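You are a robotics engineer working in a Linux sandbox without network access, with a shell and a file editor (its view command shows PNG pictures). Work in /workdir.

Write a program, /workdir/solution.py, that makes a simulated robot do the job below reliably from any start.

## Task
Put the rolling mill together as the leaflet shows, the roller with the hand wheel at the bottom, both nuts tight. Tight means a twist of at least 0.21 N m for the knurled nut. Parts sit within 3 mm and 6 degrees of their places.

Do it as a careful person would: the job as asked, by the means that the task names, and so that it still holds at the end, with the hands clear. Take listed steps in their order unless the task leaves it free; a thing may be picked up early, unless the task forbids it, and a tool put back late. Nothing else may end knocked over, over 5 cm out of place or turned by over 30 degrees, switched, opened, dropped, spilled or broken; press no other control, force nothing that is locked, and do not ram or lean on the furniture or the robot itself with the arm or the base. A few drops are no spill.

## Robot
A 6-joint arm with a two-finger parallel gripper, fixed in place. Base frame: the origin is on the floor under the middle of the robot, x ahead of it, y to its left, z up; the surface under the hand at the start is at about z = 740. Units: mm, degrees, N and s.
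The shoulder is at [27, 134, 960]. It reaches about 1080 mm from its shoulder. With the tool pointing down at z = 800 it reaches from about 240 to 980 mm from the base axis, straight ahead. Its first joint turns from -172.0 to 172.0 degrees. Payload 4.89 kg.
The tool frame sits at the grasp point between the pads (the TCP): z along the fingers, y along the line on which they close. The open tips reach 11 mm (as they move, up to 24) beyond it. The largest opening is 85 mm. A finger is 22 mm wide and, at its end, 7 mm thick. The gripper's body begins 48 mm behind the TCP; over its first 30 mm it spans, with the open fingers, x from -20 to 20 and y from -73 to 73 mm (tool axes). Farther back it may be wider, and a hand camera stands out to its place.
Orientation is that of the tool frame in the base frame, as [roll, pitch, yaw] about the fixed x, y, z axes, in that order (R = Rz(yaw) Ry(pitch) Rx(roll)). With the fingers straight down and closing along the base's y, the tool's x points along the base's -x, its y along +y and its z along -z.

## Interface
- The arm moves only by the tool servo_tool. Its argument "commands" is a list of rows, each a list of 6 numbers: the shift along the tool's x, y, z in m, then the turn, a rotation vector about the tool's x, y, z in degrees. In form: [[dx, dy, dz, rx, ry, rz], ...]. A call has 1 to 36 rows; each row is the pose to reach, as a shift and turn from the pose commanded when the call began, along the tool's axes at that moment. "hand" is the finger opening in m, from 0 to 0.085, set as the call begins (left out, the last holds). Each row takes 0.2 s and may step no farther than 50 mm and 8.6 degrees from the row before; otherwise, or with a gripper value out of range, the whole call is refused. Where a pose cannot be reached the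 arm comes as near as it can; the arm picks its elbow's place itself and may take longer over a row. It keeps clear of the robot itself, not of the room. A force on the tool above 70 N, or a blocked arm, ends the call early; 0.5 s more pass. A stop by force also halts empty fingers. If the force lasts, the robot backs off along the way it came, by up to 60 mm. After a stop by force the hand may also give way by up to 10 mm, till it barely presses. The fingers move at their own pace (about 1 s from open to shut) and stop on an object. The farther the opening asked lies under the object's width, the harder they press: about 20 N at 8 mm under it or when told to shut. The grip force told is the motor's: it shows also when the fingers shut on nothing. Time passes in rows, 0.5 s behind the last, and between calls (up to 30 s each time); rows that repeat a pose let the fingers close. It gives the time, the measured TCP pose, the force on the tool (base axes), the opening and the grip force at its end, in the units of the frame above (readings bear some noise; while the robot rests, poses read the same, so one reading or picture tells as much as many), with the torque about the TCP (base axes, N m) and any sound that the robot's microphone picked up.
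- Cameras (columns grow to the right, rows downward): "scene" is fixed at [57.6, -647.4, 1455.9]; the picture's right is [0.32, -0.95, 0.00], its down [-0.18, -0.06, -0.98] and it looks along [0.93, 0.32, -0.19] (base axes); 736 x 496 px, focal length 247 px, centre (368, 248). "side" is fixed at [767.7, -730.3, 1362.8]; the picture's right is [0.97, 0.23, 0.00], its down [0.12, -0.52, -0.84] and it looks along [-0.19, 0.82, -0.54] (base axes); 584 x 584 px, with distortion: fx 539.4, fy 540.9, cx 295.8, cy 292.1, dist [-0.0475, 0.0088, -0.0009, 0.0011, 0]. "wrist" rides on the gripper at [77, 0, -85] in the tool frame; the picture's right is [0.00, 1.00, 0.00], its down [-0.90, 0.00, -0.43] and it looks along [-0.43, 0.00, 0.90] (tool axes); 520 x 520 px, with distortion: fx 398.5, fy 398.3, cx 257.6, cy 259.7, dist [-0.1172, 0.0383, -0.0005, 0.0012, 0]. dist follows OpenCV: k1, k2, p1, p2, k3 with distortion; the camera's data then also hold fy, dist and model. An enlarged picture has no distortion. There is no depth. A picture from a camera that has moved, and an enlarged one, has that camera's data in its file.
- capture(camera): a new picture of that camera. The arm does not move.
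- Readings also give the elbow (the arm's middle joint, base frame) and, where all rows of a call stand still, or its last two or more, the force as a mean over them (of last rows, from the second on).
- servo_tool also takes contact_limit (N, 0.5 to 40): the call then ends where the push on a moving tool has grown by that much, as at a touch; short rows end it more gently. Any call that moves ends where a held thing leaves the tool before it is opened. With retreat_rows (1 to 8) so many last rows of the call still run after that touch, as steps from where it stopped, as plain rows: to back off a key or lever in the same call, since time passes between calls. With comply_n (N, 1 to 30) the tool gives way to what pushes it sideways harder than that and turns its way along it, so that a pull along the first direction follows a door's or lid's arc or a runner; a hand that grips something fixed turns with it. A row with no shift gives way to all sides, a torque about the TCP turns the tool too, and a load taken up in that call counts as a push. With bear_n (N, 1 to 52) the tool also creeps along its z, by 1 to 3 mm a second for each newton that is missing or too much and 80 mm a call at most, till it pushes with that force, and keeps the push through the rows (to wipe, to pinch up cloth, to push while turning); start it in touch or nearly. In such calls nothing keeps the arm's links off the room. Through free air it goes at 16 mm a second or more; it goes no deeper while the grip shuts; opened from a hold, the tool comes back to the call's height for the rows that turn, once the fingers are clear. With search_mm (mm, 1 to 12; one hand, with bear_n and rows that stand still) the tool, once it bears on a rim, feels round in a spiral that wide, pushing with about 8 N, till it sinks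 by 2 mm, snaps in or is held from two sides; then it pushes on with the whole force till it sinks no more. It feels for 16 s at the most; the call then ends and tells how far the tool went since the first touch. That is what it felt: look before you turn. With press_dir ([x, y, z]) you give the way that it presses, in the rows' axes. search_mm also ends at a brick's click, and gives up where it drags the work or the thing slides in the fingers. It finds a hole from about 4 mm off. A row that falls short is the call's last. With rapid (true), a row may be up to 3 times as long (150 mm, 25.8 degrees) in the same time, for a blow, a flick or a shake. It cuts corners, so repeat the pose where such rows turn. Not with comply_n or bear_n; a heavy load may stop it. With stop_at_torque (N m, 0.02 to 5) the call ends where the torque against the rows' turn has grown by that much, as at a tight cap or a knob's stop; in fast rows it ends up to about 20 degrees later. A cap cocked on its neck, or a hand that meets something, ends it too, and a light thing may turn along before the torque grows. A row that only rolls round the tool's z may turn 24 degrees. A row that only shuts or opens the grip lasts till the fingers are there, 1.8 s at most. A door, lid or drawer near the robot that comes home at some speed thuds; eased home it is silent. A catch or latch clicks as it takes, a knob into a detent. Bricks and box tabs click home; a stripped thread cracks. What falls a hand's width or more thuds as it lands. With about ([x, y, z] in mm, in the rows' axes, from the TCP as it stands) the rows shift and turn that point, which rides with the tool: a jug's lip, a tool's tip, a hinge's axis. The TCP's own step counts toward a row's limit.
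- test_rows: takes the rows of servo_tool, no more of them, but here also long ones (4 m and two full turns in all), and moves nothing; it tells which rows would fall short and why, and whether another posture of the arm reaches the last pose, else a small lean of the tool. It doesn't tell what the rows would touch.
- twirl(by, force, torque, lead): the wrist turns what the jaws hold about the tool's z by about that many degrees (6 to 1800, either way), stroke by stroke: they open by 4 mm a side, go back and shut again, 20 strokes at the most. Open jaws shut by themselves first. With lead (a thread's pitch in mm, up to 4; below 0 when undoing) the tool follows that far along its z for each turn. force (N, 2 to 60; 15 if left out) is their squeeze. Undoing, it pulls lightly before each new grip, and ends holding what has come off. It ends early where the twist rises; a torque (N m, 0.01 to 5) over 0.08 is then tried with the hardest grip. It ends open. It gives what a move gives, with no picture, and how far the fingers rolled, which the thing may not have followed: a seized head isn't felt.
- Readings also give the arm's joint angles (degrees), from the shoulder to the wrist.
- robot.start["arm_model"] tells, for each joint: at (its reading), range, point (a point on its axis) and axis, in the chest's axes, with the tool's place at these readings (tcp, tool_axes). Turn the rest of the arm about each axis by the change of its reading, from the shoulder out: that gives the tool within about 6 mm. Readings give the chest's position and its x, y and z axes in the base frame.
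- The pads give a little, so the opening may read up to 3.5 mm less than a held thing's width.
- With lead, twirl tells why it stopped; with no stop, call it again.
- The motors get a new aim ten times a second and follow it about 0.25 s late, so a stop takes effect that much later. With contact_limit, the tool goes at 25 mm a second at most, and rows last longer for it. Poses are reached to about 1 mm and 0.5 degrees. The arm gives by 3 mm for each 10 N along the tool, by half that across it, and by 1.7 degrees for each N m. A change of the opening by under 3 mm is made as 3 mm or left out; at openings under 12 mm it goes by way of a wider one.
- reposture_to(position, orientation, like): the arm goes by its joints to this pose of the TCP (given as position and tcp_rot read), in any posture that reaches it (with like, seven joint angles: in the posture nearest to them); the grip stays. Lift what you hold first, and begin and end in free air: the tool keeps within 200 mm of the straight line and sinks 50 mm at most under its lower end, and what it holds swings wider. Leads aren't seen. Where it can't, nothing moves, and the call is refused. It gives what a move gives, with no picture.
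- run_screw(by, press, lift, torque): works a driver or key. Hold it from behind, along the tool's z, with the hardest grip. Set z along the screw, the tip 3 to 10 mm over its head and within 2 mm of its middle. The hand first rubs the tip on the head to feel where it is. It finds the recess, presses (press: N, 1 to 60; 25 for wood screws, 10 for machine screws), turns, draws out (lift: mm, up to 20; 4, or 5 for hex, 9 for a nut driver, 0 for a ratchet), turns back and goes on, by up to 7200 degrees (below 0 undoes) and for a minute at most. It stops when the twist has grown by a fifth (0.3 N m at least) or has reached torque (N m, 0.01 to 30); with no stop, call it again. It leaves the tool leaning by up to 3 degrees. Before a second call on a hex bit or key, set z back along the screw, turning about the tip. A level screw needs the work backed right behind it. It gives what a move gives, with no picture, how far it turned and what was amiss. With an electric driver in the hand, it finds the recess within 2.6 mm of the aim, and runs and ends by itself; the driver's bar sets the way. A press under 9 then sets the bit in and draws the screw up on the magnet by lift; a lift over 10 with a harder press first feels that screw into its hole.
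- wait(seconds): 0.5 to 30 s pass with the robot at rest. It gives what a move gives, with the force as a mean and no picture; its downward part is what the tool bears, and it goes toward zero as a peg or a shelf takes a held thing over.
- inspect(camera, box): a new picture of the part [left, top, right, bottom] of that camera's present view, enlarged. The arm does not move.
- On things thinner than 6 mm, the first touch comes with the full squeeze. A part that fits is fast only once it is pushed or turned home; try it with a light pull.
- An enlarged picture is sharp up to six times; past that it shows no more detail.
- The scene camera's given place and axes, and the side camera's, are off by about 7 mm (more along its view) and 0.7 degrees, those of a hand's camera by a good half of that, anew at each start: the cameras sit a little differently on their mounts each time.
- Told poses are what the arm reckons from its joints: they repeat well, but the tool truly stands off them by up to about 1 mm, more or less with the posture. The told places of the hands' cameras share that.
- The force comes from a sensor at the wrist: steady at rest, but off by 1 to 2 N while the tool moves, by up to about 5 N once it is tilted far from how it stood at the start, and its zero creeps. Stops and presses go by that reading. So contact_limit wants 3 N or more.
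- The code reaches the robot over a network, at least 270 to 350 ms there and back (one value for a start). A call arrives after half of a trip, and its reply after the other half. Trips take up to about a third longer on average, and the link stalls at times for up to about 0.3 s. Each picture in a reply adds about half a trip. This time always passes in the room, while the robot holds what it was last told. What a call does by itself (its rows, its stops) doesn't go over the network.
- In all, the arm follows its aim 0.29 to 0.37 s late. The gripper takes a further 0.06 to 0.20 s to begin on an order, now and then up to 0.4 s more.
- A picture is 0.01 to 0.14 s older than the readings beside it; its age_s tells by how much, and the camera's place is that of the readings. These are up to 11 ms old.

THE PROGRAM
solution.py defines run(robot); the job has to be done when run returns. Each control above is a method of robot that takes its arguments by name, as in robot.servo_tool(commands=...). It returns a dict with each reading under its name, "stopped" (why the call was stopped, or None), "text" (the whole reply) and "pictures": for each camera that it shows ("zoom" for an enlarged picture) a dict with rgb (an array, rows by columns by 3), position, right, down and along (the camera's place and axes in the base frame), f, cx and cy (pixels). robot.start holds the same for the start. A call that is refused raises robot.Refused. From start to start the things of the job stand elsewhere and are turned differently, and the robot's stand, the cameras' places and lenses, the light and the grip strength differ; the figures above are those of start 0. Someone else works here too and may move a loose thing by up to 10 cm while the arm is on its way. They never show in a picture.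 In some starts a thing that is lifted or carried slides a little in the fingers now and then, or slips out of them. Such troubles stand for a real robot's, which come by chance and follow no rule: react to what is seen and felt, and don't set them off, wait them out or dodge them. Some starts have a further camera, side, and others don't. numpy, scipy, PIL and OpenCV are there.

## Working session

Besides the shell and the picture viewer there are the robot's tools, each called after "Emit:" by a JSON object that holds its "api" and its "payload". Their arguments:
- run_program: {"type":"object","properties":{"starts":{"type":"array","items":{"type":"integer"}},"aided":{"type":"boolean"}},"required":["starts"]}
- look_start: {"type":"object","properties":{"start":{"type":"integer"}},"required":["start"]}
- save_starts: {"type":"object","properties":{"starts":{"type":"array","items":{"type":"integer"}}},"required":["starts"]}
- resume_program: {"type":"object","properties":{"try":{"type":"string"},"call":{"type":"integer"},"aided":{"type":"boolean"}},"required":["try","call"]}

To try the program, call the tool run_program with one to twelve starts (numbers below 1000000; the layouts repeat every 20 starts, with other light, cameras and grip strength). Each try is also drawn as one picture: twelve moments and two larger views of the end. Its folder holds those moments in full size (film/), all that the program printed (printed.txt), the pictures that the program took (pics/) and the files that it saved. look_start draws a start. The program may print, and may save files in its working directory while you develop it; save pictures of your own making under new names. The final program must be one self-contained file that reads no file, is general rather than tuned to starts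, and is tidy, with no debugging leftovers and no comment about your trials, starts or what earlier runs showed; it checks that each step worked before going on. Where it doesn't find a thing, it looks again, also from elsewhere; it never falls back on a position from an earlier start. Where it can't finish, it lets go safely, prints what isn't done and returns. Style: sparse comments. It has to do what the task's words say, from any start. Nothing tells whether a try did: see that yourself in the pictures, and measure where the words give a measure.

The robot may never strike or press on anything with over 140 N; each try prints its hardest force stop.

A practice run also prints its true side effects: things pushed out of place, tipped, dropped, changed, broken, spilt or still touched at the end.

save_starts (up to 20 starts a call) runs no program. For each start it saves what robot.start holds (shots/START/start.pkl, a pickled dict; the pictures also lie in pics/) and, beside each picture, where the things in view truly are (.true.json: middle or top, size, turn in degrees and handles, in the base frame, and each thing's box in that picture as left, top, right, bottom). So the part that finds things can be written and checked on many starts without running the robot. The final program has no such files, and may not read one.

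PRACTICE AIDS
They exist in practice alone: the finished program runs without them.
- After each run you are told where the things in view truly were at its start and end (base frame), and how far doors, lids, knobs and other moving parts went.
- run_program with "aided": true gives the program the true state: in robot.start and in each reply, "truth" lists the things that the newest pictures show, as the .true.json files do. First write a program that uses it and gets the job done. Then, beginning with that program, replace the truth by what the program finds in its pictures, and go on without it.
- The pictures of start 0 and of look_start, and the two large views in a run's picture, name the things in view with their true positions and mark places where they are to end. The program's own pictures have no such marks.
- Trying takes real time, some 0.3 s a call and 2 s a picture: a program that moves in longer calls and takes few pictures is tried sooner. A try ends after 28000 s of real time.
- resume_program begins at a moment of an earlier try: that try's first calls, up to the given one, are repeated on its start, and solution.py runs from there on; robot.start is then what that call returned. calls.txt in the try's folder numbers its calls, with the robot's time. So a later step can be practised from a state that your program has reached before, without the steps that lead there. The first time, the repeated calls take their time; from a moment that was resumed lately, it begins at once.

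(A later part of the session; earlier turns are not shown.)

```bash
cd /workdir && cat src/e_*.py src/f_*.py src/g_*.py
```

```text
# ---------------------------------------------------------------- the arm

SHOULDER, OFFSET, UPPER, FORE, WRIST, HAND = np.array([60, 0, 960]), 134, 425, 392, 100, 242
JOINT_RANGE = np.array([[-165, -80, 14, 30, 22, -170], [165, 105, 152, 250, 158, 170]])
FLANGE = pose(np.array([-X, Z, Y]).T, HAND * Y)


def forward(q):
    """The tool's pose at these joint angles, and points along the forearm and wrist."""
    elbow = shift(SHOULDER) @ turn(Z, q[0]) @ turn(Y, q[1]) @ shift(UPPER * Z) @ turn(Y, q[2])
    wrist = elbow @ shift(0, OFFSET, FORE) @ turn(Y, -q[3])
    head = wrist @ shift(WRIST * X) @ turn(X, -q[4])
    links = np.vstack([apply(elbow, np.linspace(0, FORE, 8)[:, None] * Z),
                       apply(wrist, [[0, -65, 0], [0, 0, 0], [50, 0, 0]]), apply(head, [[0, -15, 0], [0, 55, 0]])])
    return head @ turn(Y, q[5]) @ FLANGE, links


def joints(T):
    """The joint angles that reach a tool pose with the elbow up, or None."""
    w = T[:3, 3] - HAND * T[:3, 2] - SHOULDER
    if np.hypot(*w[:2]) < OFFSET + 120:
        return None
    pan = np.arctan2(w[1], w[0]) - np.arcsin(OFFSET / np.hypot(*w[:2]))
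    A = turn(Z, -np.degrees(pan))[:3, :3]
    R, w = A @ T[:3, :3], A @ w
    lean = np.arctan2(-R[0, 2], -R[2, 2])
    u = np.array([np.cos(lean), 0, -np.sin(lean)])
    x, _, z = w - WRIST * u
    bend = np.arccos(np.clip((x * x + z * z - UPPER ** 2 - FORE ** 2) / (2 * UPPER * FORE), -1, 1))
    lift = np.arctan2(x, z) - np.arctan2(FORE * np.sin(bend), UPPER + FORE * np.cos(bend))
    q = np.degrees([pan, lift, bend, lift + bend - lean, np.arccos(np.clip(R[1, 2], -1, 1)),
                    np.arctan2(u @ R[:, 1], -u @ R[:, 0])])
    return q if np.all((q > JOINT_RANGE[0]) & (q < JOINT_RANGE[1])) else None


def effort(a, b):
    """Roughly how many degrees the tool has to turn or travel between two sets of joint angles."""
    d = a - b
    return np.linalg.norm([2 * d[0], 1.5 * d[1], d[2], d[1] + d[2] - d[3], d[4], d[5] - d[0]])


class Arm:
    """Moves the tool through poses and takes pictures with the hand camera."""

    def __init__(self, robot):
        self.robot, self.lens, self.mount = robot, robot.start['pictures']['wrist'], EYE
        self.T = self.read(robot.start)

    def read(self, reply):
        self.reply, self.opening = reply, reply['opening']
        self.q = np.delete(reply['joint angles'], 2)
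        return pose(Rotation.from_euler('xyz', reply['tcp_rot'], degrees=True).as_matrix(), reply['position'])

    def move(self, path, opening=None, stride=45, rest=1, **options):
        """Goes straight from pose to pose; returns whether it got to the end."""
        rows = [T for A, B in zip([self.T] + path, path) for T in line(A, B, stride)] + path[-1:] * rest
        if opening is not None:
            options['hand'] = opening / 1000
        while rows:
            n = len(list(itertools.takewhile(lambda T: gap(self.T, T)[1] < 160, rows[:36])))
            commands = [list(untwist(inv(self.T) @ T) * [0.001, 0.001, 0.001, 1, 1, 1]) for T in rows[:n]]
            reached = self.read(self.robot.servo_tool(commands=commands, **options))
            self.T, rows = rows[n - 1], rows[n:]
            if self.reply['stopped'] or max(gap(reached, self.T)) > (12 if rows else 5):
                self.T = reached
                return False
        return True

    def set_opening(self, opening):
        self.move([self.T], opening, rest=0)

    def twirl(self, **options):
        self.T = self.read(self.robot.twirl(**options))
        return self.reply

    def look(self, target=None, radius=0):
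        """A picture of a ball round the target, or of the whole view."""
        lens = self.lens
        size = np.array(lens['rgb'].shape[1::-1])
        corner, side = np.zeros(2), size.min()
        if target is not None:
            q = apply(inv(self.T @ CAMERA @ self.mount), target)
            xy = q[:2] / q[2]
            k1, k2 = lens.get('dist', (0, 0))[:2]
            middle = xy * (1 + k1 * (xy @ xy) + k2 * (xy @ xy) ** 2) * lens['f'] + [lens['cx'], lens['cy']]
            side = np.clip(2 * radius * lens['f'] / q[2], side / 7, side)
            corner = np.clip(middle - side / 2, 0, size - side)
        picture = self.robot.inspect(camera='wrist', box=[int(v) for v in (*corner, *(corner + side))])
        view = View(picture['pictures']['zoom'], self.mount, self.opening)
        self.T = view.told @ inv(CAMERA)
        return view


# ---------------------------------------------------------------- finding room for the hand

TABLE, BOARD_HEIGHT = 740, 9


class Thing:
    """Something on the table; `place` is its pose in the mill's frame, once it belongs to the mill."""

    def __init__(self, kind, T, place=None, views=()):
        self.kind, self.T, self.place, self.views = kind, T, place, list(views)

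    @property
    def at(self):
        return self.T[:3, 3]


class Room:
    """What stands on the table, and the ways round it."""

    def __init__(self):
        self.table, self.things, self.mill, self.failed_grips = TABLE, [], EYE, []

    def move_mill(self, T):
        self.mill = T
        for thing in self.things:
            if thing.place is not None:
                thing.T = T @ thing.place

    def loose(self, kind=None):
        return [t for t in self.things if t.place is None and t.kind.colour and kind in (None, t.kind)]

    def is_at(self, kind, T, place):
        return np.all(np.less(kind.gap(T, self.mill @ place), (2.4, 4.5)))

    def lacks(self, kind):
        return sum(t.kind is kind for t in self.things) < sum(k is kind for k, _ in STEPS)

    def shapes(self, *ignore):
        """All that can hide something."""
        return [(t.kind.shape, t.T) for t in self.things if t not in ignore and t.kind is not BOARD]

    def space(self, points):
        """How far each point is from all that stands on the board."""
        return np.min([shape.distance(apply(inv(T), points)) for shape, T in self.shapes()], axis=0)

    def clearance(self, shape, T, limit, ignore=()):
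        """How near a shape comes to the table and the things on it, up to the limit."""
        least = min(limit, (shape.corners @ T[2, :3]).min() + T[2, 3] - self.table)
        things = [t for t in self.things if t not in ignore]
        for thing, d in zip(things, shape.distance(apply(inv(T), np.reshape([t.at for t in things], (-1, 3))))):
            other = thing.kind.shape
            if d - other.radius < least and least > 0:
                M = inv(T) @ thing.T
                least = other.reach(apply(inv(M), shape.skin), shape.reach(apply(M, other.skin), least))
        return least

    def arm_fits(self, q):
        if q is None:
            return False
        links = forward(q)[1]
        return links[:, 2].min() > self.table + 75 and all(
            t.kind.shape.reach(apply(inv(t.T), links), 70) >= 70 for t in self.things if t.kind.shape.radius > 100)

    def room_for(self, T, opening, limit, load=None, ignore=()):
        """The clearance of the hand, and of a load given as (shape, pose in the hand)."""
        least = self.clearance(hand_shape(2 * round(opening / 2)), T, limit, ignore)
        return self.clearance(load[0], T @ load[1], least, ignore) if load and least > 0 else least

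    def route(self, start, q, goal, opening, load=None):
        """A free way to the goal by the joints, drawing up and back at either end where that is needed."""
        margin = self.room_for(goal, opening, self.room_for(start, opening, 25, load), load) - 1

        def drawn_back(T, height):
            outward = unit((T[:3, 3] - SHOULDER) * [1, 1, 0])
            return shift(height * (Z - 0.5 * outward * (np.hypot(*T[:2, 3]) > 700))) @ T

        for rise, fall in sorted(itertools.product((0, 40, 90, 160, 260), repeat=2), key=sum):
            stops = [q, joints(drawn_back(start, rise)) if rise else q, joints(drawn_back(goal, fall)), joints(goal)]
            if any(s is None for s in stops):
                continue
            fine = [a + (b - a) * s for a, b in zip(stops, stops[1:])
                    for s in np.linspace(0, 1, 1 + int(np.ceil(effort(a, b) / 1.5)))[1:]]
            path = [forward(s)[0] for s in fine]
            order = sorted(range(len(path) - 2), key=lambda k: k * 5 % 8)
            if all(self.room_for(path[k], opening, margin, load) >= margin and self.arm_fits(fine[k])
                   for k in order if k % 2):
                return thin_out(start, path[:-1] + [goal])
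        return None

    def viewpoint(self, q, target, distance, elevations, azimuths=range(0, 360, 20), opening=85):
        """The handiest tool pose that shows the target, clear of the fingers and of other things."""
        choices = []
        for (rank, elevation), azimuth, roll in itertools.product(enumerate(elevations), azimuths, (0, 180)):
            sight = turn(Z, azimuth + 90) @ turn(X, 90 + elevation) @ turn(Z, roll)
            T = shift(target) @ sight @ shift(-distance * Z) @ turn(X, -9) @ inv(CAMERA)
            there = joints(T)
            if there is not None:
                choices.append((effort(q, there) + 60 * rank + angle(T[:3, 2], -Z), T, there))
        for _, T, there in sorted(choices, key=lambda c: c[0]):
            eye = (T @ CAMERA)[:3, 3]
            hidden = any(t.kind.shape.hides(apply(inv(t.T), eye), apply(inv(t.T), [target]), 8)[0]
                         for t in self.things if t.kind.shape.distance(apply(inv(t.T), [target]))[0] > 15)
            if not hidden and self.arm_fits(there) and self.room_for(T, opening, 25) >= 25:
                return T
        return None


def thin_out(start, path):
    """Keeps as few of the poses as one row's step allows."""
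    kept = [start]
    for T, following in zip(path, path[1:]):
        if np.any(np.greater(gap(kept[-1], following), (44, 7.9))):
            kept.append(T)
    return kept[1:] + path[-1:]


# ---------------------------------------------------------------- finding things

PADS = Kind('finger pads', Shape(finger_pieces(85.2), step=1))
FIRST_ROUND = [(40, -20), (-220, -20), (280, -20)]
SECOND_ROUND = [(130, -130), (130, 80), (370, 90), (370, -130), (-110, -130), (-110, 80), (-330, -20)]


class Scout:
    """Finds things with the hand camera and keeps the room up to date."""

    def __init__(self, arm, room):
        self.arm, self.room, self.board_hue = arm, room, None

    def go(self, T, opening=85):
        path = None if T is None else self.room.route(self.arm.T, self.arm.q, T, opening)
        return path is not None and self.arm.move(path, opening)

    def face(self, target, distance, elevations=(80, 68), azimuths=range(0, 360, 20)):
        return self.go(self.room.viewpoint(self.arm.q, target, distance, elevations, azimuths))

    def circle(self, target, distance):
        """Faces a point in the mill from each side in turn, the nearest side first."""
        F = self.room.mill
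        outward = apply(inv(F), target) - Y
        for side in sorted((90, 0, 180, 270), key=lambda a: turn(Z, a)[:3, 0] @ outward):
            if self.face(target, distance, (60, 72), heading(F) + side + np.array([0, -15, 15, -30, 30])):
                yield side

    def calibrate(self, view):
        """The open finger pads show how the camera really sits on the hand."""
        view.camera, steps = view.told, np.arange(-18, 18.1, 1.5)
        guesses = search(PADS, view, [[view.told @ inv(CAMERA)]], box(steps, steps, steps), 1.5, 1,
                         edge_maps(view, 5, []))
        T, share = best_fit(PADS, view, guesses, (2, 1.5, 1, 1, 0.6, 0.5, 0.5), (30, 30, 30, 1, 1, 1), None)
        if share > PADS.sure:
            self.arm.mount = inv(CAMERA) @ inv(T) @ view.told
            view.camera = view.told @ self.arm.mount
        return share > PADS.sure

    def find_mill(self):
        """Stays above the tallest things until the frame and the leaflet are known."""
        room, pictures = self.room, self.arm.robot.start['pictures']
        hints = [p for name in ('scene', 'side') if name in pictures
                 for p in blue_patches(View(pictures[name]), TABLE + 40)[:2]]
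        hints += [apply(turn(Z, a), [r, 0, TABLE + 40]) for r in (620, 800) for a in (20, 0, -20, -40, -60, 40)]
        room.table = TABLE + 270
        for hint in hints:
            view = self.face(hint, 400) and self.arm.look()
            room.things = [Thing(FRAME, EYE, EYE)]
            if view and self.calibrate(view) and self.locate_mill(view, hint):
                room.things.append(Thing(BOARD, room.mill))
                return self.find_leaflet()
            room.things = []
        raise Trouble('the mill frame was not found')

    def locate_mill(self, view, hint):
        room, on_board = self.room, np.r_[hint[:2], TABLE + BOARD_HEIGHT]
        guesses = search(FRAME, view, lying_poses([EYE], on_board, 5), grid(160, 5), 6, 5,
                         edge_maps(view, 6, [view.hand]))
        T, share = best_fit(FRAME, view, guesses, (8, 5, 3, 2), (30, 30, 6, 1, 1, 30))
        if share < FRAME.sure or not view.inside(view.project(T[:3, 3]), 80)[0]:
            return False
        room.move_mill(T)
        return self.refit_mill(self.arm.look(apply(T, 40 * Z), 125), 8)

    def refit_mill(self, view, reach=3, blockers=()):
        room = self.room
        level = shift(room.mill[:3, 3]) @ turn(Z, heading(room.mill))
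        slack = np.array([0.5, 0.5, 0.25, 0.1, 0.1, 0.3]) * reach
        T, share = fit(FRAME.shape, room.mill, [view], (reach, 2, 1.2, 0.8, 0.6), slack,
                       room.shapes(room.things[0]) + list(blockers), level)
        if share > 0.45:
            room.move_mill(T)
        return share > 0.45

    def review_mill(self):
        centre = apply(self.room.mill, 40 * Z)
        if self.face(centre, 400) and not self.refit_mill(self.arm.look(centre, 125), 8):
            self.locate_mill(self.arm.look(), centre)

    def find_leaflet(self):
        room, F = self.room, self.room.mill
        poses = [[F @ shift(0, 170, -BOARD_HEIGHT) @ turn(Z, yaw)] for yaw in range(-15, 16)]
        for station in FIRST_ROUND + SECOND_ROUND:
            view = self.face(apply(F, [*station, 0]), 430) and self.arm.look()
            if not view:
                continue
            known = room.shapes()
            guesses = search(LEAFLET, view, poses, grid(150, 3) @ F[:3, :3].T, 3, 6,
                             edge_maps(view, 3, [view.hand, *known]))
            T, share = best_fit(LEAFLET, view, guesses, (4, 3, 2), (30, 30, 0.5, 0.2, 0.2, 30), known)
            bare = view.covered([(BOARD.shape, F)]) & ~view.covered([view.hand, *known])
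            if share > LEAFLET.sure and view.inside(view.project(T[:3, 3]), 0)[0] and bare.any():
                room.things.append(Thing(LEAFLET, T))
                room.table, self.board_hue = F[2, 3] - BOARD_HEIGHT, np.median(view.hues()[bare], axis=0)
                return
        raise Trouble('the leaflet was not found, so it is not safe to reach down')

    def tinted(self, kind, view, T, blockers):
        """Whether what would show of a part has its colour."""
        v, u = np.nonzero(view.covered([(kind.shape, T)]))
        v, u = v[::1 + len(v) // 1500], u[::1 + len(v) // 1500]
        points = view.camera[:3, 3] + view.rays(np.c_[u, v]) * view.scale(T[:3, 3]) * view.f
        shown = view.shows(points, blockers)
        return shown.sum() > 10 and kind.coloured(np.median(view.hues()[v, u][shown], axis=0) - self.board_hue)

    def in_sight(self, view, at, radius, ignore=()):
        """Whether the camera sees most of a ball."""
        points = at + 0.6 * radius * np.vstack([view.camera[:3, :2].T, -view.camera[:3, :2].T])
        return view.inside(view.project(points)).all() and view.shows(points, self.room.shapes(*ignore)).sum() > 2

    def identify(self, kinds, at, spread):
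        """Enlarges a place and notes the part that lies there, if it is of one of these kinds."""
        room, view = self.room, self.arm.look(at, max(k.shape.radius for k in kinds) * 1.1 + spread + 4)
        (u, v), r = view.project(at)[0].astype(int), int(14 / view.scale(at))
        hues = view.hues()[max(v - r, 0):v + r, max(u - r, 0):u + r] - self.board_hue
        found = []
        for kind in kinds:
            if hues.size and kind.coloured(hues).mean() > 0.2 and not any(share > 0.78 for share, _, _ in found):
                T, share = recognise(kind, view, at, spread, room.shapes())
                if share > kind.sure and room.space(T[None, :3, 3]) > -2 and self.tinted(kind, view, T, room.shapes()):
                    found.append((share, kind, T))
        if found:
            _, kind, T = max(found, key=lambda f: f[0])
            stand = STANDS.get(kind)
            if stand and abs(T[2, 3] + stand.shape.low[2] - room.mill[2, 3]) < 5 and room.space(T[None, :3, 3]) > 25:
                room.things.append(Thing(stand, T))
            room.things.append(Thing(kind, T, views=[view]))
        return bool(found)

    def scan(self, faintest):
        """Drops the parts that are gone from the present view and adds those that are new in it."""
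        room, view = self.room, self.arm.look()
        for thing in room.loose():
            kind = thing.kind
            if self.in_sight(view, thing.at, kind.shape.radius, [thing]) and fit(
                    kind.shape, thing.T, [view], (2.5, 1.5), kind.slack(3, 3), room.shapes(thing))[1] < 0.4:
                room.things.remove(thing)
        level = room.mill[2, 3] + 8
        middle = view.on_level(view.size / 2, level + 12)[0]
        for kind in filter(room.lacks, (PLAIN, PATTERN, YOKE, FEED)):
            known = [(t.kind.shape, t.T) for t in room.things if t.kind not in (BOARD, CRADLE, RISER)]
            guesses = search(kind, view, lying_poses([EYE], middle, 6), grid(270, 6), 5, 4,
                             edge_maps(view, 5, [view.hand, *known]))
            fits = [fit(kind.shape, T, [view], (6, 4, 2.5, 1.5), kind.slack(20, 10), known) for T in guesses]
            for T, share in sorted(fits, key=lambda f: -f[1]):
                if (share > 0.6 * kind.sure and view.inside(view.project(apply(T, kind.shape.corners)), 0).all()
                        and self.tinted(kind, view, T, known) and self.identify([kind], T[:3, 3], 16)):
                    break
        for strength, at in spots(view, level, room.shapes()):
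            kinds = list(filter(room.lacks, (NUT, SPRING, SADDLE, PRESSURE)))
            x, y, _ = apply(inv(room.mill), at)
            if (kinds and strength > faintest and abs(x) < 480 and -260 < y < 330 and self.in_sight(view, at, 30)
                    and all(np.linalg.norm(t.at - at) > 20 for t in room.loose())):
                self.identify(kinds, at, 12)

    def strays(self, kind, view, mm):
        """The pixels that have a part's colour where nothing that is known would show it."""
        hues, things = view.hues() - self.board_hue, [t for t in self.room.things if t.kind.colour]
        odd = (oddness(view, mm) > 0.25) | view.covered([(t.kind.shape, t.T) for t in things])
        for thing in things:
            odd &= ~(view.covered([(thing.kind.shape, thing.T)], 1) & thing.kind.coloured(hues))
        return odd & kind.coloured(hues)

    def search_mill(self, kind):
        """Looks from all sides for a part that lies on, in or close by the mill."""
        room, centre = self.room, apply(self.room.mill, 50 * Z)
        points = apply(room.mill, box(range(-132, 133, 6), range(-120, 103, 6), range(6, 140, 6)))
        space = np.minimum(room.space(points), points[:, 2] - room.mill[2, 3])
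        points = points[(space > 3) & (space < 20)]
        votes = np.zeros(len(points))
        for _ in self.circle(centre, 300):
            view = self.arm.look()
            mm, shown = view.scale(centre), view.shows(points, room.shapes())
            strays = cv2.GaussianBlur(self.strays(kind, view, mm) * 1.0, (0, 0), kind.shape.radius / 4 / mm)
            u, v = view.project(points[shown]).astype(int).T
            votes[shown] += strays[v, u] - 0.3
        for _ in range(3):
            at = points[votes.argmax()]
            if votes.max() < 0.2 or any(self.identify([kind], at, 6 + kind.shape.radius / 3)
                                        for _ in self.circle(at, 230)):
                return
            votes[np.linalg.norm(points - at, axis=1) < 25] = 0

    def survey(self, kinds, near=None):
        """Looks over the table until all parts of these kinds are known, first where one was lost."""
        room, F = self.room, self.room.mill
        if near is not None:
            if self.face(np.r_[near[:2], F[2, 3]], 400, (80, 68, 55)):
                self.scan(0.5)
            for kind in filter(room.lacks, kinds):
                self.search_mill(kind)
        stations = [(apply(F, [*s, 0]), 430, (80, 68), 0.56) for s in FIRST_ROUND]
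        stations += [(apply(F, [*s, 0]), 340, (65, 80), 0.42) for s in SECOND_ROUND]
        for target, distance, elevations, faintest in stations:
            if any(map(room.lacks, kinds)) and self.face(target, distance, elevations):
                self.scan(faintest)

    def refresh(self, thing):
        """Looks for a part about where it was; earlier pictures decide between poses that fit alike."""
        kind, blockers = thing.kind, self.room.shapes(thing)
        view = self.arm.look(thing.at, kind.shape.radius * 1.1 + 12)
        T, share = fit(kind.shape, thing.T, [view], (4, 3, 2, 1.2, 0.8, 0.6), kind.slack(8, 15), blockers)
        if kind.small or share < kind.sure:
            found = [settle(kind, view, T, share, blockers), recognise(kind, view, thing.at, 8, blockers)]
            T, share = max((f for f in found if f[1] > max(found[0][1], found[1][1]) - 0.15), key=lambda f: f[1] + sum(
                fit(kind.shape, f[0], [v], (2, 1, 0.6), kind.slack(2, 1), blockers)[1] for v in thing.views))
        if share > 0.85 * kind.sure and self.tinted(kind, view, T, blockers):
            thing.T, thing.views = kind.nearest(T, thing.T), thing.views[-2:] + [view]
            return True
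        return False

    def sits(self, kind, place):
        """Whether the camera sees a part in its place, and not stuck above it or upside down."""
        room = self.room
        view = self.arm.look((room.mill @ place)[:3, 3], kind.shape.radius + 40)
        self.refit_mill(view, 3, [(kind.shape, room.mill @ place)])
        goal, blockers = room.mill @ place, room.shapes()
        reaches, slack = (2.5, 1.5, 1, 0.6), kind.slack(1, 3) * [0.5, 0.5, 3, 1, 1, 1]
        T, share = fit(kind.shape, goal, [view], reaches, slack, blockers)
        rivals = [shift(h * Z) @ goal for h in range(5, 26, 4)] + [goal @ turn(X, 180)]
        return (share > max(kind.sure, best_fit(kind, view, rivals, reaches, slack, blockers)[1] - 0.06)
                and room.is_at(kind, T, place) and self.tinted(kind, view, T, blockers))

    def confirm(self, kind, place):
        """Looks whether a part is in its place, from several sides if need be; it then belongs to the mill."""
        room = self.room
        found = [t for t in room.loose(kind) if room.is_at(kind, t.T, place)]
        there = found or self.sits(kind, place) or any(
            self.sits(kind, place) for _ in self.circle((room.mill @ place)[:3, 3], 230))
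        if there:
            room.things = [t for t in room.things if t not in found] + [Thing(kind, room.mill @ place, place)]
        return bool(there)
```

```bash
cd /workdir && cat src/h_*.py src/i_*.py
```

```text
# ---------------------------------------------------------------- choosing grips

ALONG_X, ALONG_Y, ALONG_Z = turn(Z, 90), EYE, turn(X, 90)
STANDOFF = 55


class Grip:
    """The tool's pose on a part. The jaws close along `line`; their tips reach `depth` past `centre`."""

    def __init__(self, line, width, depth, lean=0, roll=0, centre=(0, 0, 0), cost=0):
        self.width, self.cost = width, cost
        self.tool = shift(centre) @ line @ turn(Y, 180 + lean) @ turn(Z, roll) @ shift(0, 0, depth - fingertip(width))


def grips(line, width, depths, leans=(0,), rolls=(0, 180), centre=(0, 0, 0)):
    return [Grip(line, width, depth, lean, roll, centre, 12 * rank)
            for rank, depth in enumerate(depths) for lean in leans for roll in rolls]


def block_grips(height):
    return [grip for line, width in ((ALONG_X, 20.8), (ALONG_Y, 32), (ALONG_Z, height))
            for grip in grips(line, width, (5, 2, -1), range(0, 360, 15))]


# Grips with which a part can go into the mill, and all that serve to set it down another way.
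FITTING = {SADDLE: grips(ALONG_X, 20.8, (3, 1)), SPRING: grips(ALONG_X, 20.8, (-3, -6)),
           PRESSURE: grips(ALONG_X, 20.8, (-1.5,)), PLAIN: grips(ALONG_Y, 32, (9, 6), centre=8 * X),
           PATTERN: grips(ALONG_Y, 32, (9, 6)), YOKE: grips(ALONG_Y, 54, (5, 3)),
           NUT: grips(ALONG_Y, 27.7, (4.5,), rolls=range(0, 360, 45), centre=1.75 * Z),
           FEED: grips(ALONG_X, 60, (4, 2, 0), (-20,), (0,))}
HANDLING = {SADDLE: block_grips(18), SPRING: block_grips(33), PRESSURE: block_grips(20),
            NUT: grips(ALONG_Y, 27.7, (5, 2, 0), range(0, 360, 15), centre=1.75 * Z),
            PLAIN: grips(ALONG_Y, 32, (9, 5), (-30, -15, 0, 15, 30), centre=8 * X),
            PATTERN: grips(ALONG_Y, 32, (9, 5), (-30, -15, 0, 15, 30)),
            YOKE: grips(ALONG_Y, 54, (3, 0), (-40, -20, 0, 20, 40)),
            FEED: grips(ALONG_Y, 36, (2, 0), (-40, -20, 0, 20, 40)) + grips(ALONG_X, 60, (2, 0), (-40, -20, 0, 20, 40))}


class Plan:
    """How to take a part, and in which attitude to set it down if it does not go straight into the mill."""

    def __init__(self, grip, twin, opening, rest):
        self.grip, self.twin, self.opening = grip, twin, opening
        self.fitting, self.rest = rest is None, EYE if rest is None else rest

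    def tool(self, thing):
        return thing.T @ self.twin @ self.grip.tool


def lean_of(T):
    return angle(T[:3, 2], -Z)


def room_to_take(room, thing, T, width, opening):
    """The hand's clearance on its way in and as it closes; below zero if the arm cannot do it."""
    back = T @ shift(-STANDOFF * Z)
    if not all(room.arm_fits(joints(S)) for S in (T, back, shift(40 * Z) @ T)):
        return -1
    if any(np.all(np.less(gap(T, S), (6, 12))) for S in room.failed_grips[-3:]):
        return -1
    least = 4
    for S, jaws in [(T, width), (T, opening)] + [(T @ shift(-d * Z), opening) for d in (12, 30, STANDOFF)]:
        least = room.room_for(S, jaws, least, ignore=[thing]) if least > 0 else least
    return least


def cheapest(room, thing, options):
    """Of (cost, grip, twin, rest) options, the best that has room, counting a tight squeeze as a cost."""
    best, plan = np.inf, None
    for cost, grip, twin, rest in sorted(options, key=lambda option: option[0]):
        for margin, extra in ((16, 0), (8, 15)):
            if cost + extra < best:
                clear = room_to_take(room, thing, thing.T @ twin @ grip.tool, grip.width, grip.width + margin)
                if clear >= 1.5 and cost + extra + 10 * (4 - clear) < best:
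                    best, plan = cost + extra + 10 * (4 - clear), Plan(grip, twin, grip.width + margin, rest)
    return plan


def plan_fitting(room, q, thing, goal):
    options = []
    for grip in FITTING[thing.kind]:
        end = joints(goal @ grip.tool)
        if not room.arm_fits(end) or joints(shift(110 * Z) @ goal @ grip.tool) is None:
            continue
        for twin in thing.kind.twins:
            T = thing.T @ twin @ grip.tool
            start = joints(T) if lean_of(T) < 50 else None
            if start is not None:
                travel = effort(q, start) + effort(start, end) + 2 * abs(end[5])
                options.append((grip.cost + lean_of(T) + 0.05 * travel, grip, twin, None))
    return cheapest(room, thing, options)


def plan_turning(room, q, thing):
    """A grip with which the part can be set down as nearly upright as possible."""
    kind = thing.kind
    for rest in kind.rests:
        options = []
        for grip, twin in itertools.product(HANDLING[kind], kind.twins):
            T, down = thing.T @ twin @ grip.tool, rest @ grip.tool
            leans = np.array([lean_of(T), lean_of(down)])
            start = joints(T) if leans.max() < 66 else None
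            if start is None:
                continue
            tips = apply(down, hand_shape(2 * round(grip.width / 2)).corners)[:, 2].min()
            spare = tips - apply(rest, kind.shape.corners)[:, 2].min()
            if spare > 1.5:
                cost = grip.cost + np.linalg.norm(leans) + 10 * max(0, 3 - spare) + 0.05 * effort(q, start)
                options.append((cost + 40 * (min(T[2, 0], down[2, 0]) < -0.3), grip, twin, rest))
        plan = cheapest(room, thing, options)
        if plan:
            return plan
    return None


def free_place(room, q, kind, rest, held, opening):
    """A pose on the board, well away from all else, in which the hand can leave the part that it holds."""
    F, lying = room.mill, shift(-apply(rest, kind.shape.corners)[:, 2].min() * Z) @ rest
    points = apply(F, box(range(-130, 281, 20), range(-150, 61, 20), [12]))
    merit = np.minimum(room.space(points), 75) - 0.1 * np.maximum(np.hypot(*points[:, :2].T) - 650, 0)
    for point in points[np.argsort(-merit)[:40]]:
        poses = [shift(point - 12 * Z) @ turn(Z, yaw) @ lying for yaw in range(0, 360, 20)]
        reached = [(T, joints(T @ inv(held))) for T in poses]
        for T, there in sorted((r for r in reached if r[1] is not None), key=lambda r: effort(q, r[1])):
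            tool, raised = T @ inv(held), shift(20 * Z)
            if (room.arm_fits(there) and joints(tool @ shift(-STANDOFF * Z)) is not None
                    and room.room_for(raised @ tool, opening, 14, (kind.shape, held)) >= 14):
                return T
    return None


# ---------------------------------------------------------------- the job

SQUEEZE, TIGHT = 14, 0.33
# How far above its place a part begins to be a close fit.
ENTRY = {SADDLE: 72, SPRING: 54, PRESSURE: 21, PLAIN: 17, PATTERN: 17, YOKE: 17.1, NUT: 7.1, FEED: 6.6}
NUDGES = [(0, 0, 0), (0, 0, 0), (0.8, 0, 0), (-0.8, 0, 0), (0, 0.8, 0), (0, -0.8, 0)]


class Job:
    """`part` is the kind of part in the hand, `held` its pose there, and `left_at` where one was last seen."""

    def __init__(self, robot):
        self.arm, self.room = Arm(robot), Room()
        self.scout = Scout(self.arm, self.room)
        self.mishaps = Trouble, robot.Refused
        self.part = self.held = self.plan = self.left_at = None
        self.tight = False

    def room_at(self, T, limit):
        """The clearance of the hand with its part."""
        return self.room.room_for(T, self.plan.grip.width, limit, (self.part.shape, self.held))

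    def carry(self, path, **options):
        """Moves the part that is held; returns whether the move ran to its end."""
        done = self.arm.move(path, **options)
        if self.arm.opening < self.plan.grip.width - 8:
            name = self.part.name
            self.leave()
            raise Trouble(f'the {name} slipped out of the fingers')
        return done

    def carry_to(self, T):
        path = self.room.route(self.arm.T, self.arm.q, T, self.plan.grip.width, (self.part.shape, self.held))
        if path is None or not self.carry(path, stride=30):
            raise Trouble(f'there is no free way for the {self.part.name}')

    def draw_back(self):
        arm = self.arm
        way = next((d for d in range(STANDOFF, 130, 10)
                    if self.room.room_for(arm.T @ shift(-d * Z), 85, 8) >= 8), STANDOFF)
        arm.move([arm.T @ shift(-12 * Z), arm.T @ shift(-way * Z)], stride=20)

    def leave(self):
        self.part, self.left_at = None, (self.arm.T @ self.held)[:3, 3]
        self.draw_back()

    def let_go(self, margin=8):
        self.arm.set_opening(self.plan.grip.width + margin)
        self.leave()

    def choose(self, kind, goal):
        """The nearest part of a kind that the hand has room to take, and how."""
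        room = self.room
        for thing in sorted(room.loose(kind), key=lambda t: gap(t.T, goal)[0]):
            self.left_at = thing.at
            plan = plan_fitting(room, self.arm.q, thing, goal) or plan_turning(room, self.arm.q, thing)
            if plan:
                return thing, plan
        room.failed_grips = []
        raise Trouble(f'no {kind.name} was found that the hand has room to take')

    def approach(self, kind, goal):
        """Brings the open hand before a part and looks at it from there, until the plan suits what is seen."""
        room = self.room
        for _ in range(4):
            thing, plan = self.choose(kind, goal)
            before = plan.tool(thing)
            if not self.scout.go(before @ shift(-STANDOFF * Z), plan.opening):
                room.failed_grips.append(before)
                continue
            if not self.scout.refresh(thing):
                room.things.remove(thing)
                raise Trouble(f'the {kind.name} is no longer where it was')
            T = plan.tool(thing)
            if np.all(np.less(gap(T, before), (10, 15))) and room_to_take(
                    room, thing, T, plan.grip.width, plan.opening) > 0:
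                return thing, plan
        raise Trouble(f'the hand could not line up with the {kind.name}')

    def take(self, thing, plan):
        arm, T, width = self.arm, plan.tool(thing), plan.grip.width
        arm.move([T @ shift(-40 * Z)], stride=15)
        if not arm.move(line(arm.T, T @ shift(-6 * Z), 5) + line(T @ shift(-6 * Z), T, 2), contact_limit=6):
            arm.move([arm.T @ shift(-1.5 * Z)])
        if gap(arm.T, T)[0] < 5:
            arm.set_opening(width - SQUEEZE)
            if width - 5 < arm.opening < width + 2.5:
                self.room.things.remove(thing)
                self.part, self.plan, self.held = thing.kind, plan, inv(arm.T) @ thing.T @ plan.twin
                return
            arm.set_opening(plan.opening)
        self.room.failed_grips.append(T)
        self.draw_back()
        raise Trouble(f'the fingers did not get hold of the {thing.kind.name}')

    def lift(self):
        """Draws the part up, or back along the fingers, until it is clear of other things."""
        T = self.arm.T
        way = max(Z, -T[:3, 2], key=lambda w: round(min(self.room_at(shift(d * w) @ T, 2) for d in range(6, 61, 6))))
        length = next((d for d in range(40, 140, 10) if self.room_at(shift(d * way) @ T, 10) >= 10), 140)
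        if not self.carry([shift(length * way) @ T], stride=5, contact_limit=20):
            self.room.failed_grips.append(T)
            self.carry([T], stride=3, contact_limit=10)
            name = self.part.name
            self.let_go()
            raise Trouble(f'the {name} is caught on something')

    def sight_part(self, view):
        """Finds how the part sits between the pads; returns whether it is seen."""
        kind, tool = self.part, view.told @ inv(CAMERA)
        T, closing = tool @ self.held, np.abs(self.held[1, :3]) > 0.7
        slack = kind.slack(1, 1) * np.r_[np.where(closing, 1, 6), np.where(closing, 15, 2)]
        steps = np.arange(-12, 12.1, 1.5)
        poses = [[T @ turn(self.held[1, :3], a)] for a in range(-44, 45, 4)]
        guesses = search(kind, view, poses, box(steps, [0], steps) @ tool[:3, :3].T, 1.5, 4,
                         edge_maps(view, 1.5 / view.scale(T[:3, 3]), [view.hand]))
        T, share = best_fit(kind, view, [T] + guesses, (2.5, 1.5, 1, 0.6, 0.5), slack, self.room.shapes())
        if share > 0.75 * kind.sure:
            self.held = kind.nearest(inv(tool) @ T, self.held)
        return share > 0.75 * kind.sure

    def look_at_part(self, around):
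        return self.arm.look((self.arm.T @ self.held)[:3, 3], self.part.shape.radius + around)

    def set_down(self):
        """Puts the part on a free place of the board."""
        arm, kind = self.arm, self.part
        T = free_place(self.room, arm.q, kind, self.plan.rest, self.held, self.plan.grip.width + 12)
        if T is None:
            raise Trouble(f'there is no free place for the {kind.name}')
        self.carry_to(shift(30 * Z) @ T @ inv(self.held))
        self.sight_part(self.look_at_part(12))
        tool = T @ inv(self.held)
        self.carry([shift(20 * Z) @ tool], stride=10)
        self.carry(line(arm.T, shift(4 * Z) @ tool, 4) + line(shift(4 * Z) @ tool, shift(-2 * Z) @ tool, 1),
                   contact_limit=4)
        self.room.things.append(Thing(kind, arm.T @ self.held))
        self.let_go(12)

    def free_hand(self):
        """Sets down what the hand holds: on a free place if it can, else on whatever is under it."""
        with contextlib.suppress(*self.mishaps):
            if self.part:
                self.lift()
                self.set_down()
        with contextlib.suppress(*self.mishaps):
            if self.part:
                self.carry([shift(-250 * Z) @ self.arm.T], stride=3, contact_limit=4)
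                self.let_go()

    def fetch(self, kind, place):
        """Ends with a part in the hand, held so that it can go to its place."""
        for _ in range(4):
            self.take(*self.approach(kind, self.room.mill @ place))
            if self.plan.fitting:
                return
            self.lift()
            self.set_down()
        raise Trouble(f'the {kind.name} could not be turned upright')

    def tool_for(self, place, height):
        return self.room.mill @ shift(height * Z) @ place @ inv(self.held)

    def offset(self, place):
        """Where the part in the hand is, seen from its place."""
        return (inv(self.room.mill @ place) @ self.arm.T @ self.held)[:3, 3]

    def lowest(self, place):
        """How far above its place the part still is when the hand can go no lower."""
        return next((h + 0.5 for h in np.arange(30, -0.1, -0.5)
                     if self.room.room_for(self.tool_for(place, h), self.plan.grip.width + 2, 1.5) < 1.5), 0)

    def aim(self, place, height):
        """Lines the part up over its place, by pictures that show both it and the frame."""
        kind, arm, room = self.part, self.arm, self.room
        for _ in range(4):
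            view = self.look_at_part(40)
            if not self.sight_part(view):
                raise Trouble(f'the {kind.name} is not seen in the hand')
            if not self.scout.refit_mill(view, 3, [(kind.shape, arm.T @ self.held)]):
                raise Trouble('the mill frame is not where it was')
            tool = self.tool_for(place, height)
            askew = kind is NUT and (lean_of(self.held) > 3.5 or abs(self.held[0, 3]) > 1.5)
            if askew or self.lowest(place) > min(ENTRY[kind] - 5, 24) or joints(tool) is None:
                raise Trouble(f'the {kind.name} has slid too far in the fingers')
            miss = np.abs(apply(tool @ self.held, kind.shape.corners) - apply(arm.T @ self.held, kind.shape.corners))
            self.carry([tool], stride=10, rest=2)
            if np.all(miss.max(0) < (0.5, 0.5, 2)):
                return

    def lower(self, place, end):
        """Lowers the part until it touches; returns how high above its place it then is."""
        now, heights = self.offset(place)[2], []
        while not heights or now > end:
            now = max(end, now - (4 if end + 7 < now < ENTRY[self.part] - 3 else 1))
            heights.append(now)
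        self.carry([self.tool_for(place, h) for h in heights], contact_limit=7)
        return self.offset(place)[2]

    def insert(self, place):
        kind, entry = self.part, ENTRY[self.part]
        before = shift(0, -35, entry + 10) if kind is FEED else shift((130 - place[2, 3] - kind.shape.low[2]) * Z)
        self.lift()
        self.carry_to(self.tool_for(before @ place, 0))
        for nudge in NUDGES:
            aim = shift(nudge) @ place
            self.aim(aim, entry + 3)
            end = self.lowest(aim) or -1.5
            height = self.lower(aim, end)
            if height < max(end, 0) + 2.5 or kind is NUT and height < entry + 1.5:
                return
            self.carry([self.tool_for(aim, entry + 5)], stride=5, contact_limit=15)
        raise Trouble(f'the {kind.name} does not go in')

    def screw(self, place):
        """Runs the nut down its stud and tightens it, keeping the fingers level with it."""
        arm, start, height, sunk = self.arm, self.arm.T, max(self.offset(place)[2], 0), 0
        for _ in range(5):
            reply = arm.twirl(by=1800, force=20, torque=TIGHT, lead=1)
            if reply['stopped']:
                self.tight = 'torque asked' in reply['stopped']
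                return
            sunk = min(sunk + reply['fingers rolled'] / 360, height)
            arm.move([shift(-sunk * Z) @ NUT.nearest(start, arm.T)], stride=3, contact_limit=10)

    def attempt(self, kind, place):
        room = self.room
        self.tight = False
        if kind is not NUT and any(room.is_at(kind, t.T, place) for t in room.loose(kind)):
            self.left_at = (room.mill @ place)[:3, 3]
            return
        self.fetch(kind, place)
        if kind is not NUT or np.any(np.abs(self.offset(place)) > (2, 2, ENTRY[NUT] + 2)):
            self.insert(place)
        if kind is NUT:
            self.screw(place)
        self.let_go()

    def step(self, kind, place):
        """Fits one part; after a mishap it frees the hand, looks round and begins anew."""
        room, scout = self.room, self.scout
        self.left_at = None
        for again in range(7):
            try:
                if again:
                    self.free_hand()
                    scout.review_mill()
                scout.survey([kind], self.left_at)
                self.attempt(kind, place)
            except self.mishaps as mishap:
                print(f'Starting the step anew: {mishap}.')
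            near = self.left_at is not None and np.hypot(*(self.left_at - (room.mill @ place)[:3, 3])[:2]) < 30
            if near and not self.part and (self.tight or kind is not NUT) and scout.confirm(kind, place):
                return
        raise Trouble(f'the {kind.name} could not be fitted')


def run(robot):
    job, steps = Job(robot), list(STEPS)
    try:
        job.scout.find_mill()
        job.scout.survey([kind for kind, _ in STEPS])
        while steps:
            job.step(steps[0][0], shift(steps[0][1]))
            del steps[0]
        print('The mill is put together and both nuts are tight.')
    except job.mishaps as mishap:
        print(f'Stopped: {mishap}. Not fitted: {", ".join(kind.name for kind, _ in steps)}.')
        job.free_hand()
    if job.room.things:
        with contextlib.suppress(*job.mishaps):
            job.scout.face(apply(job.room.mill, 60 * Z), 350)
```

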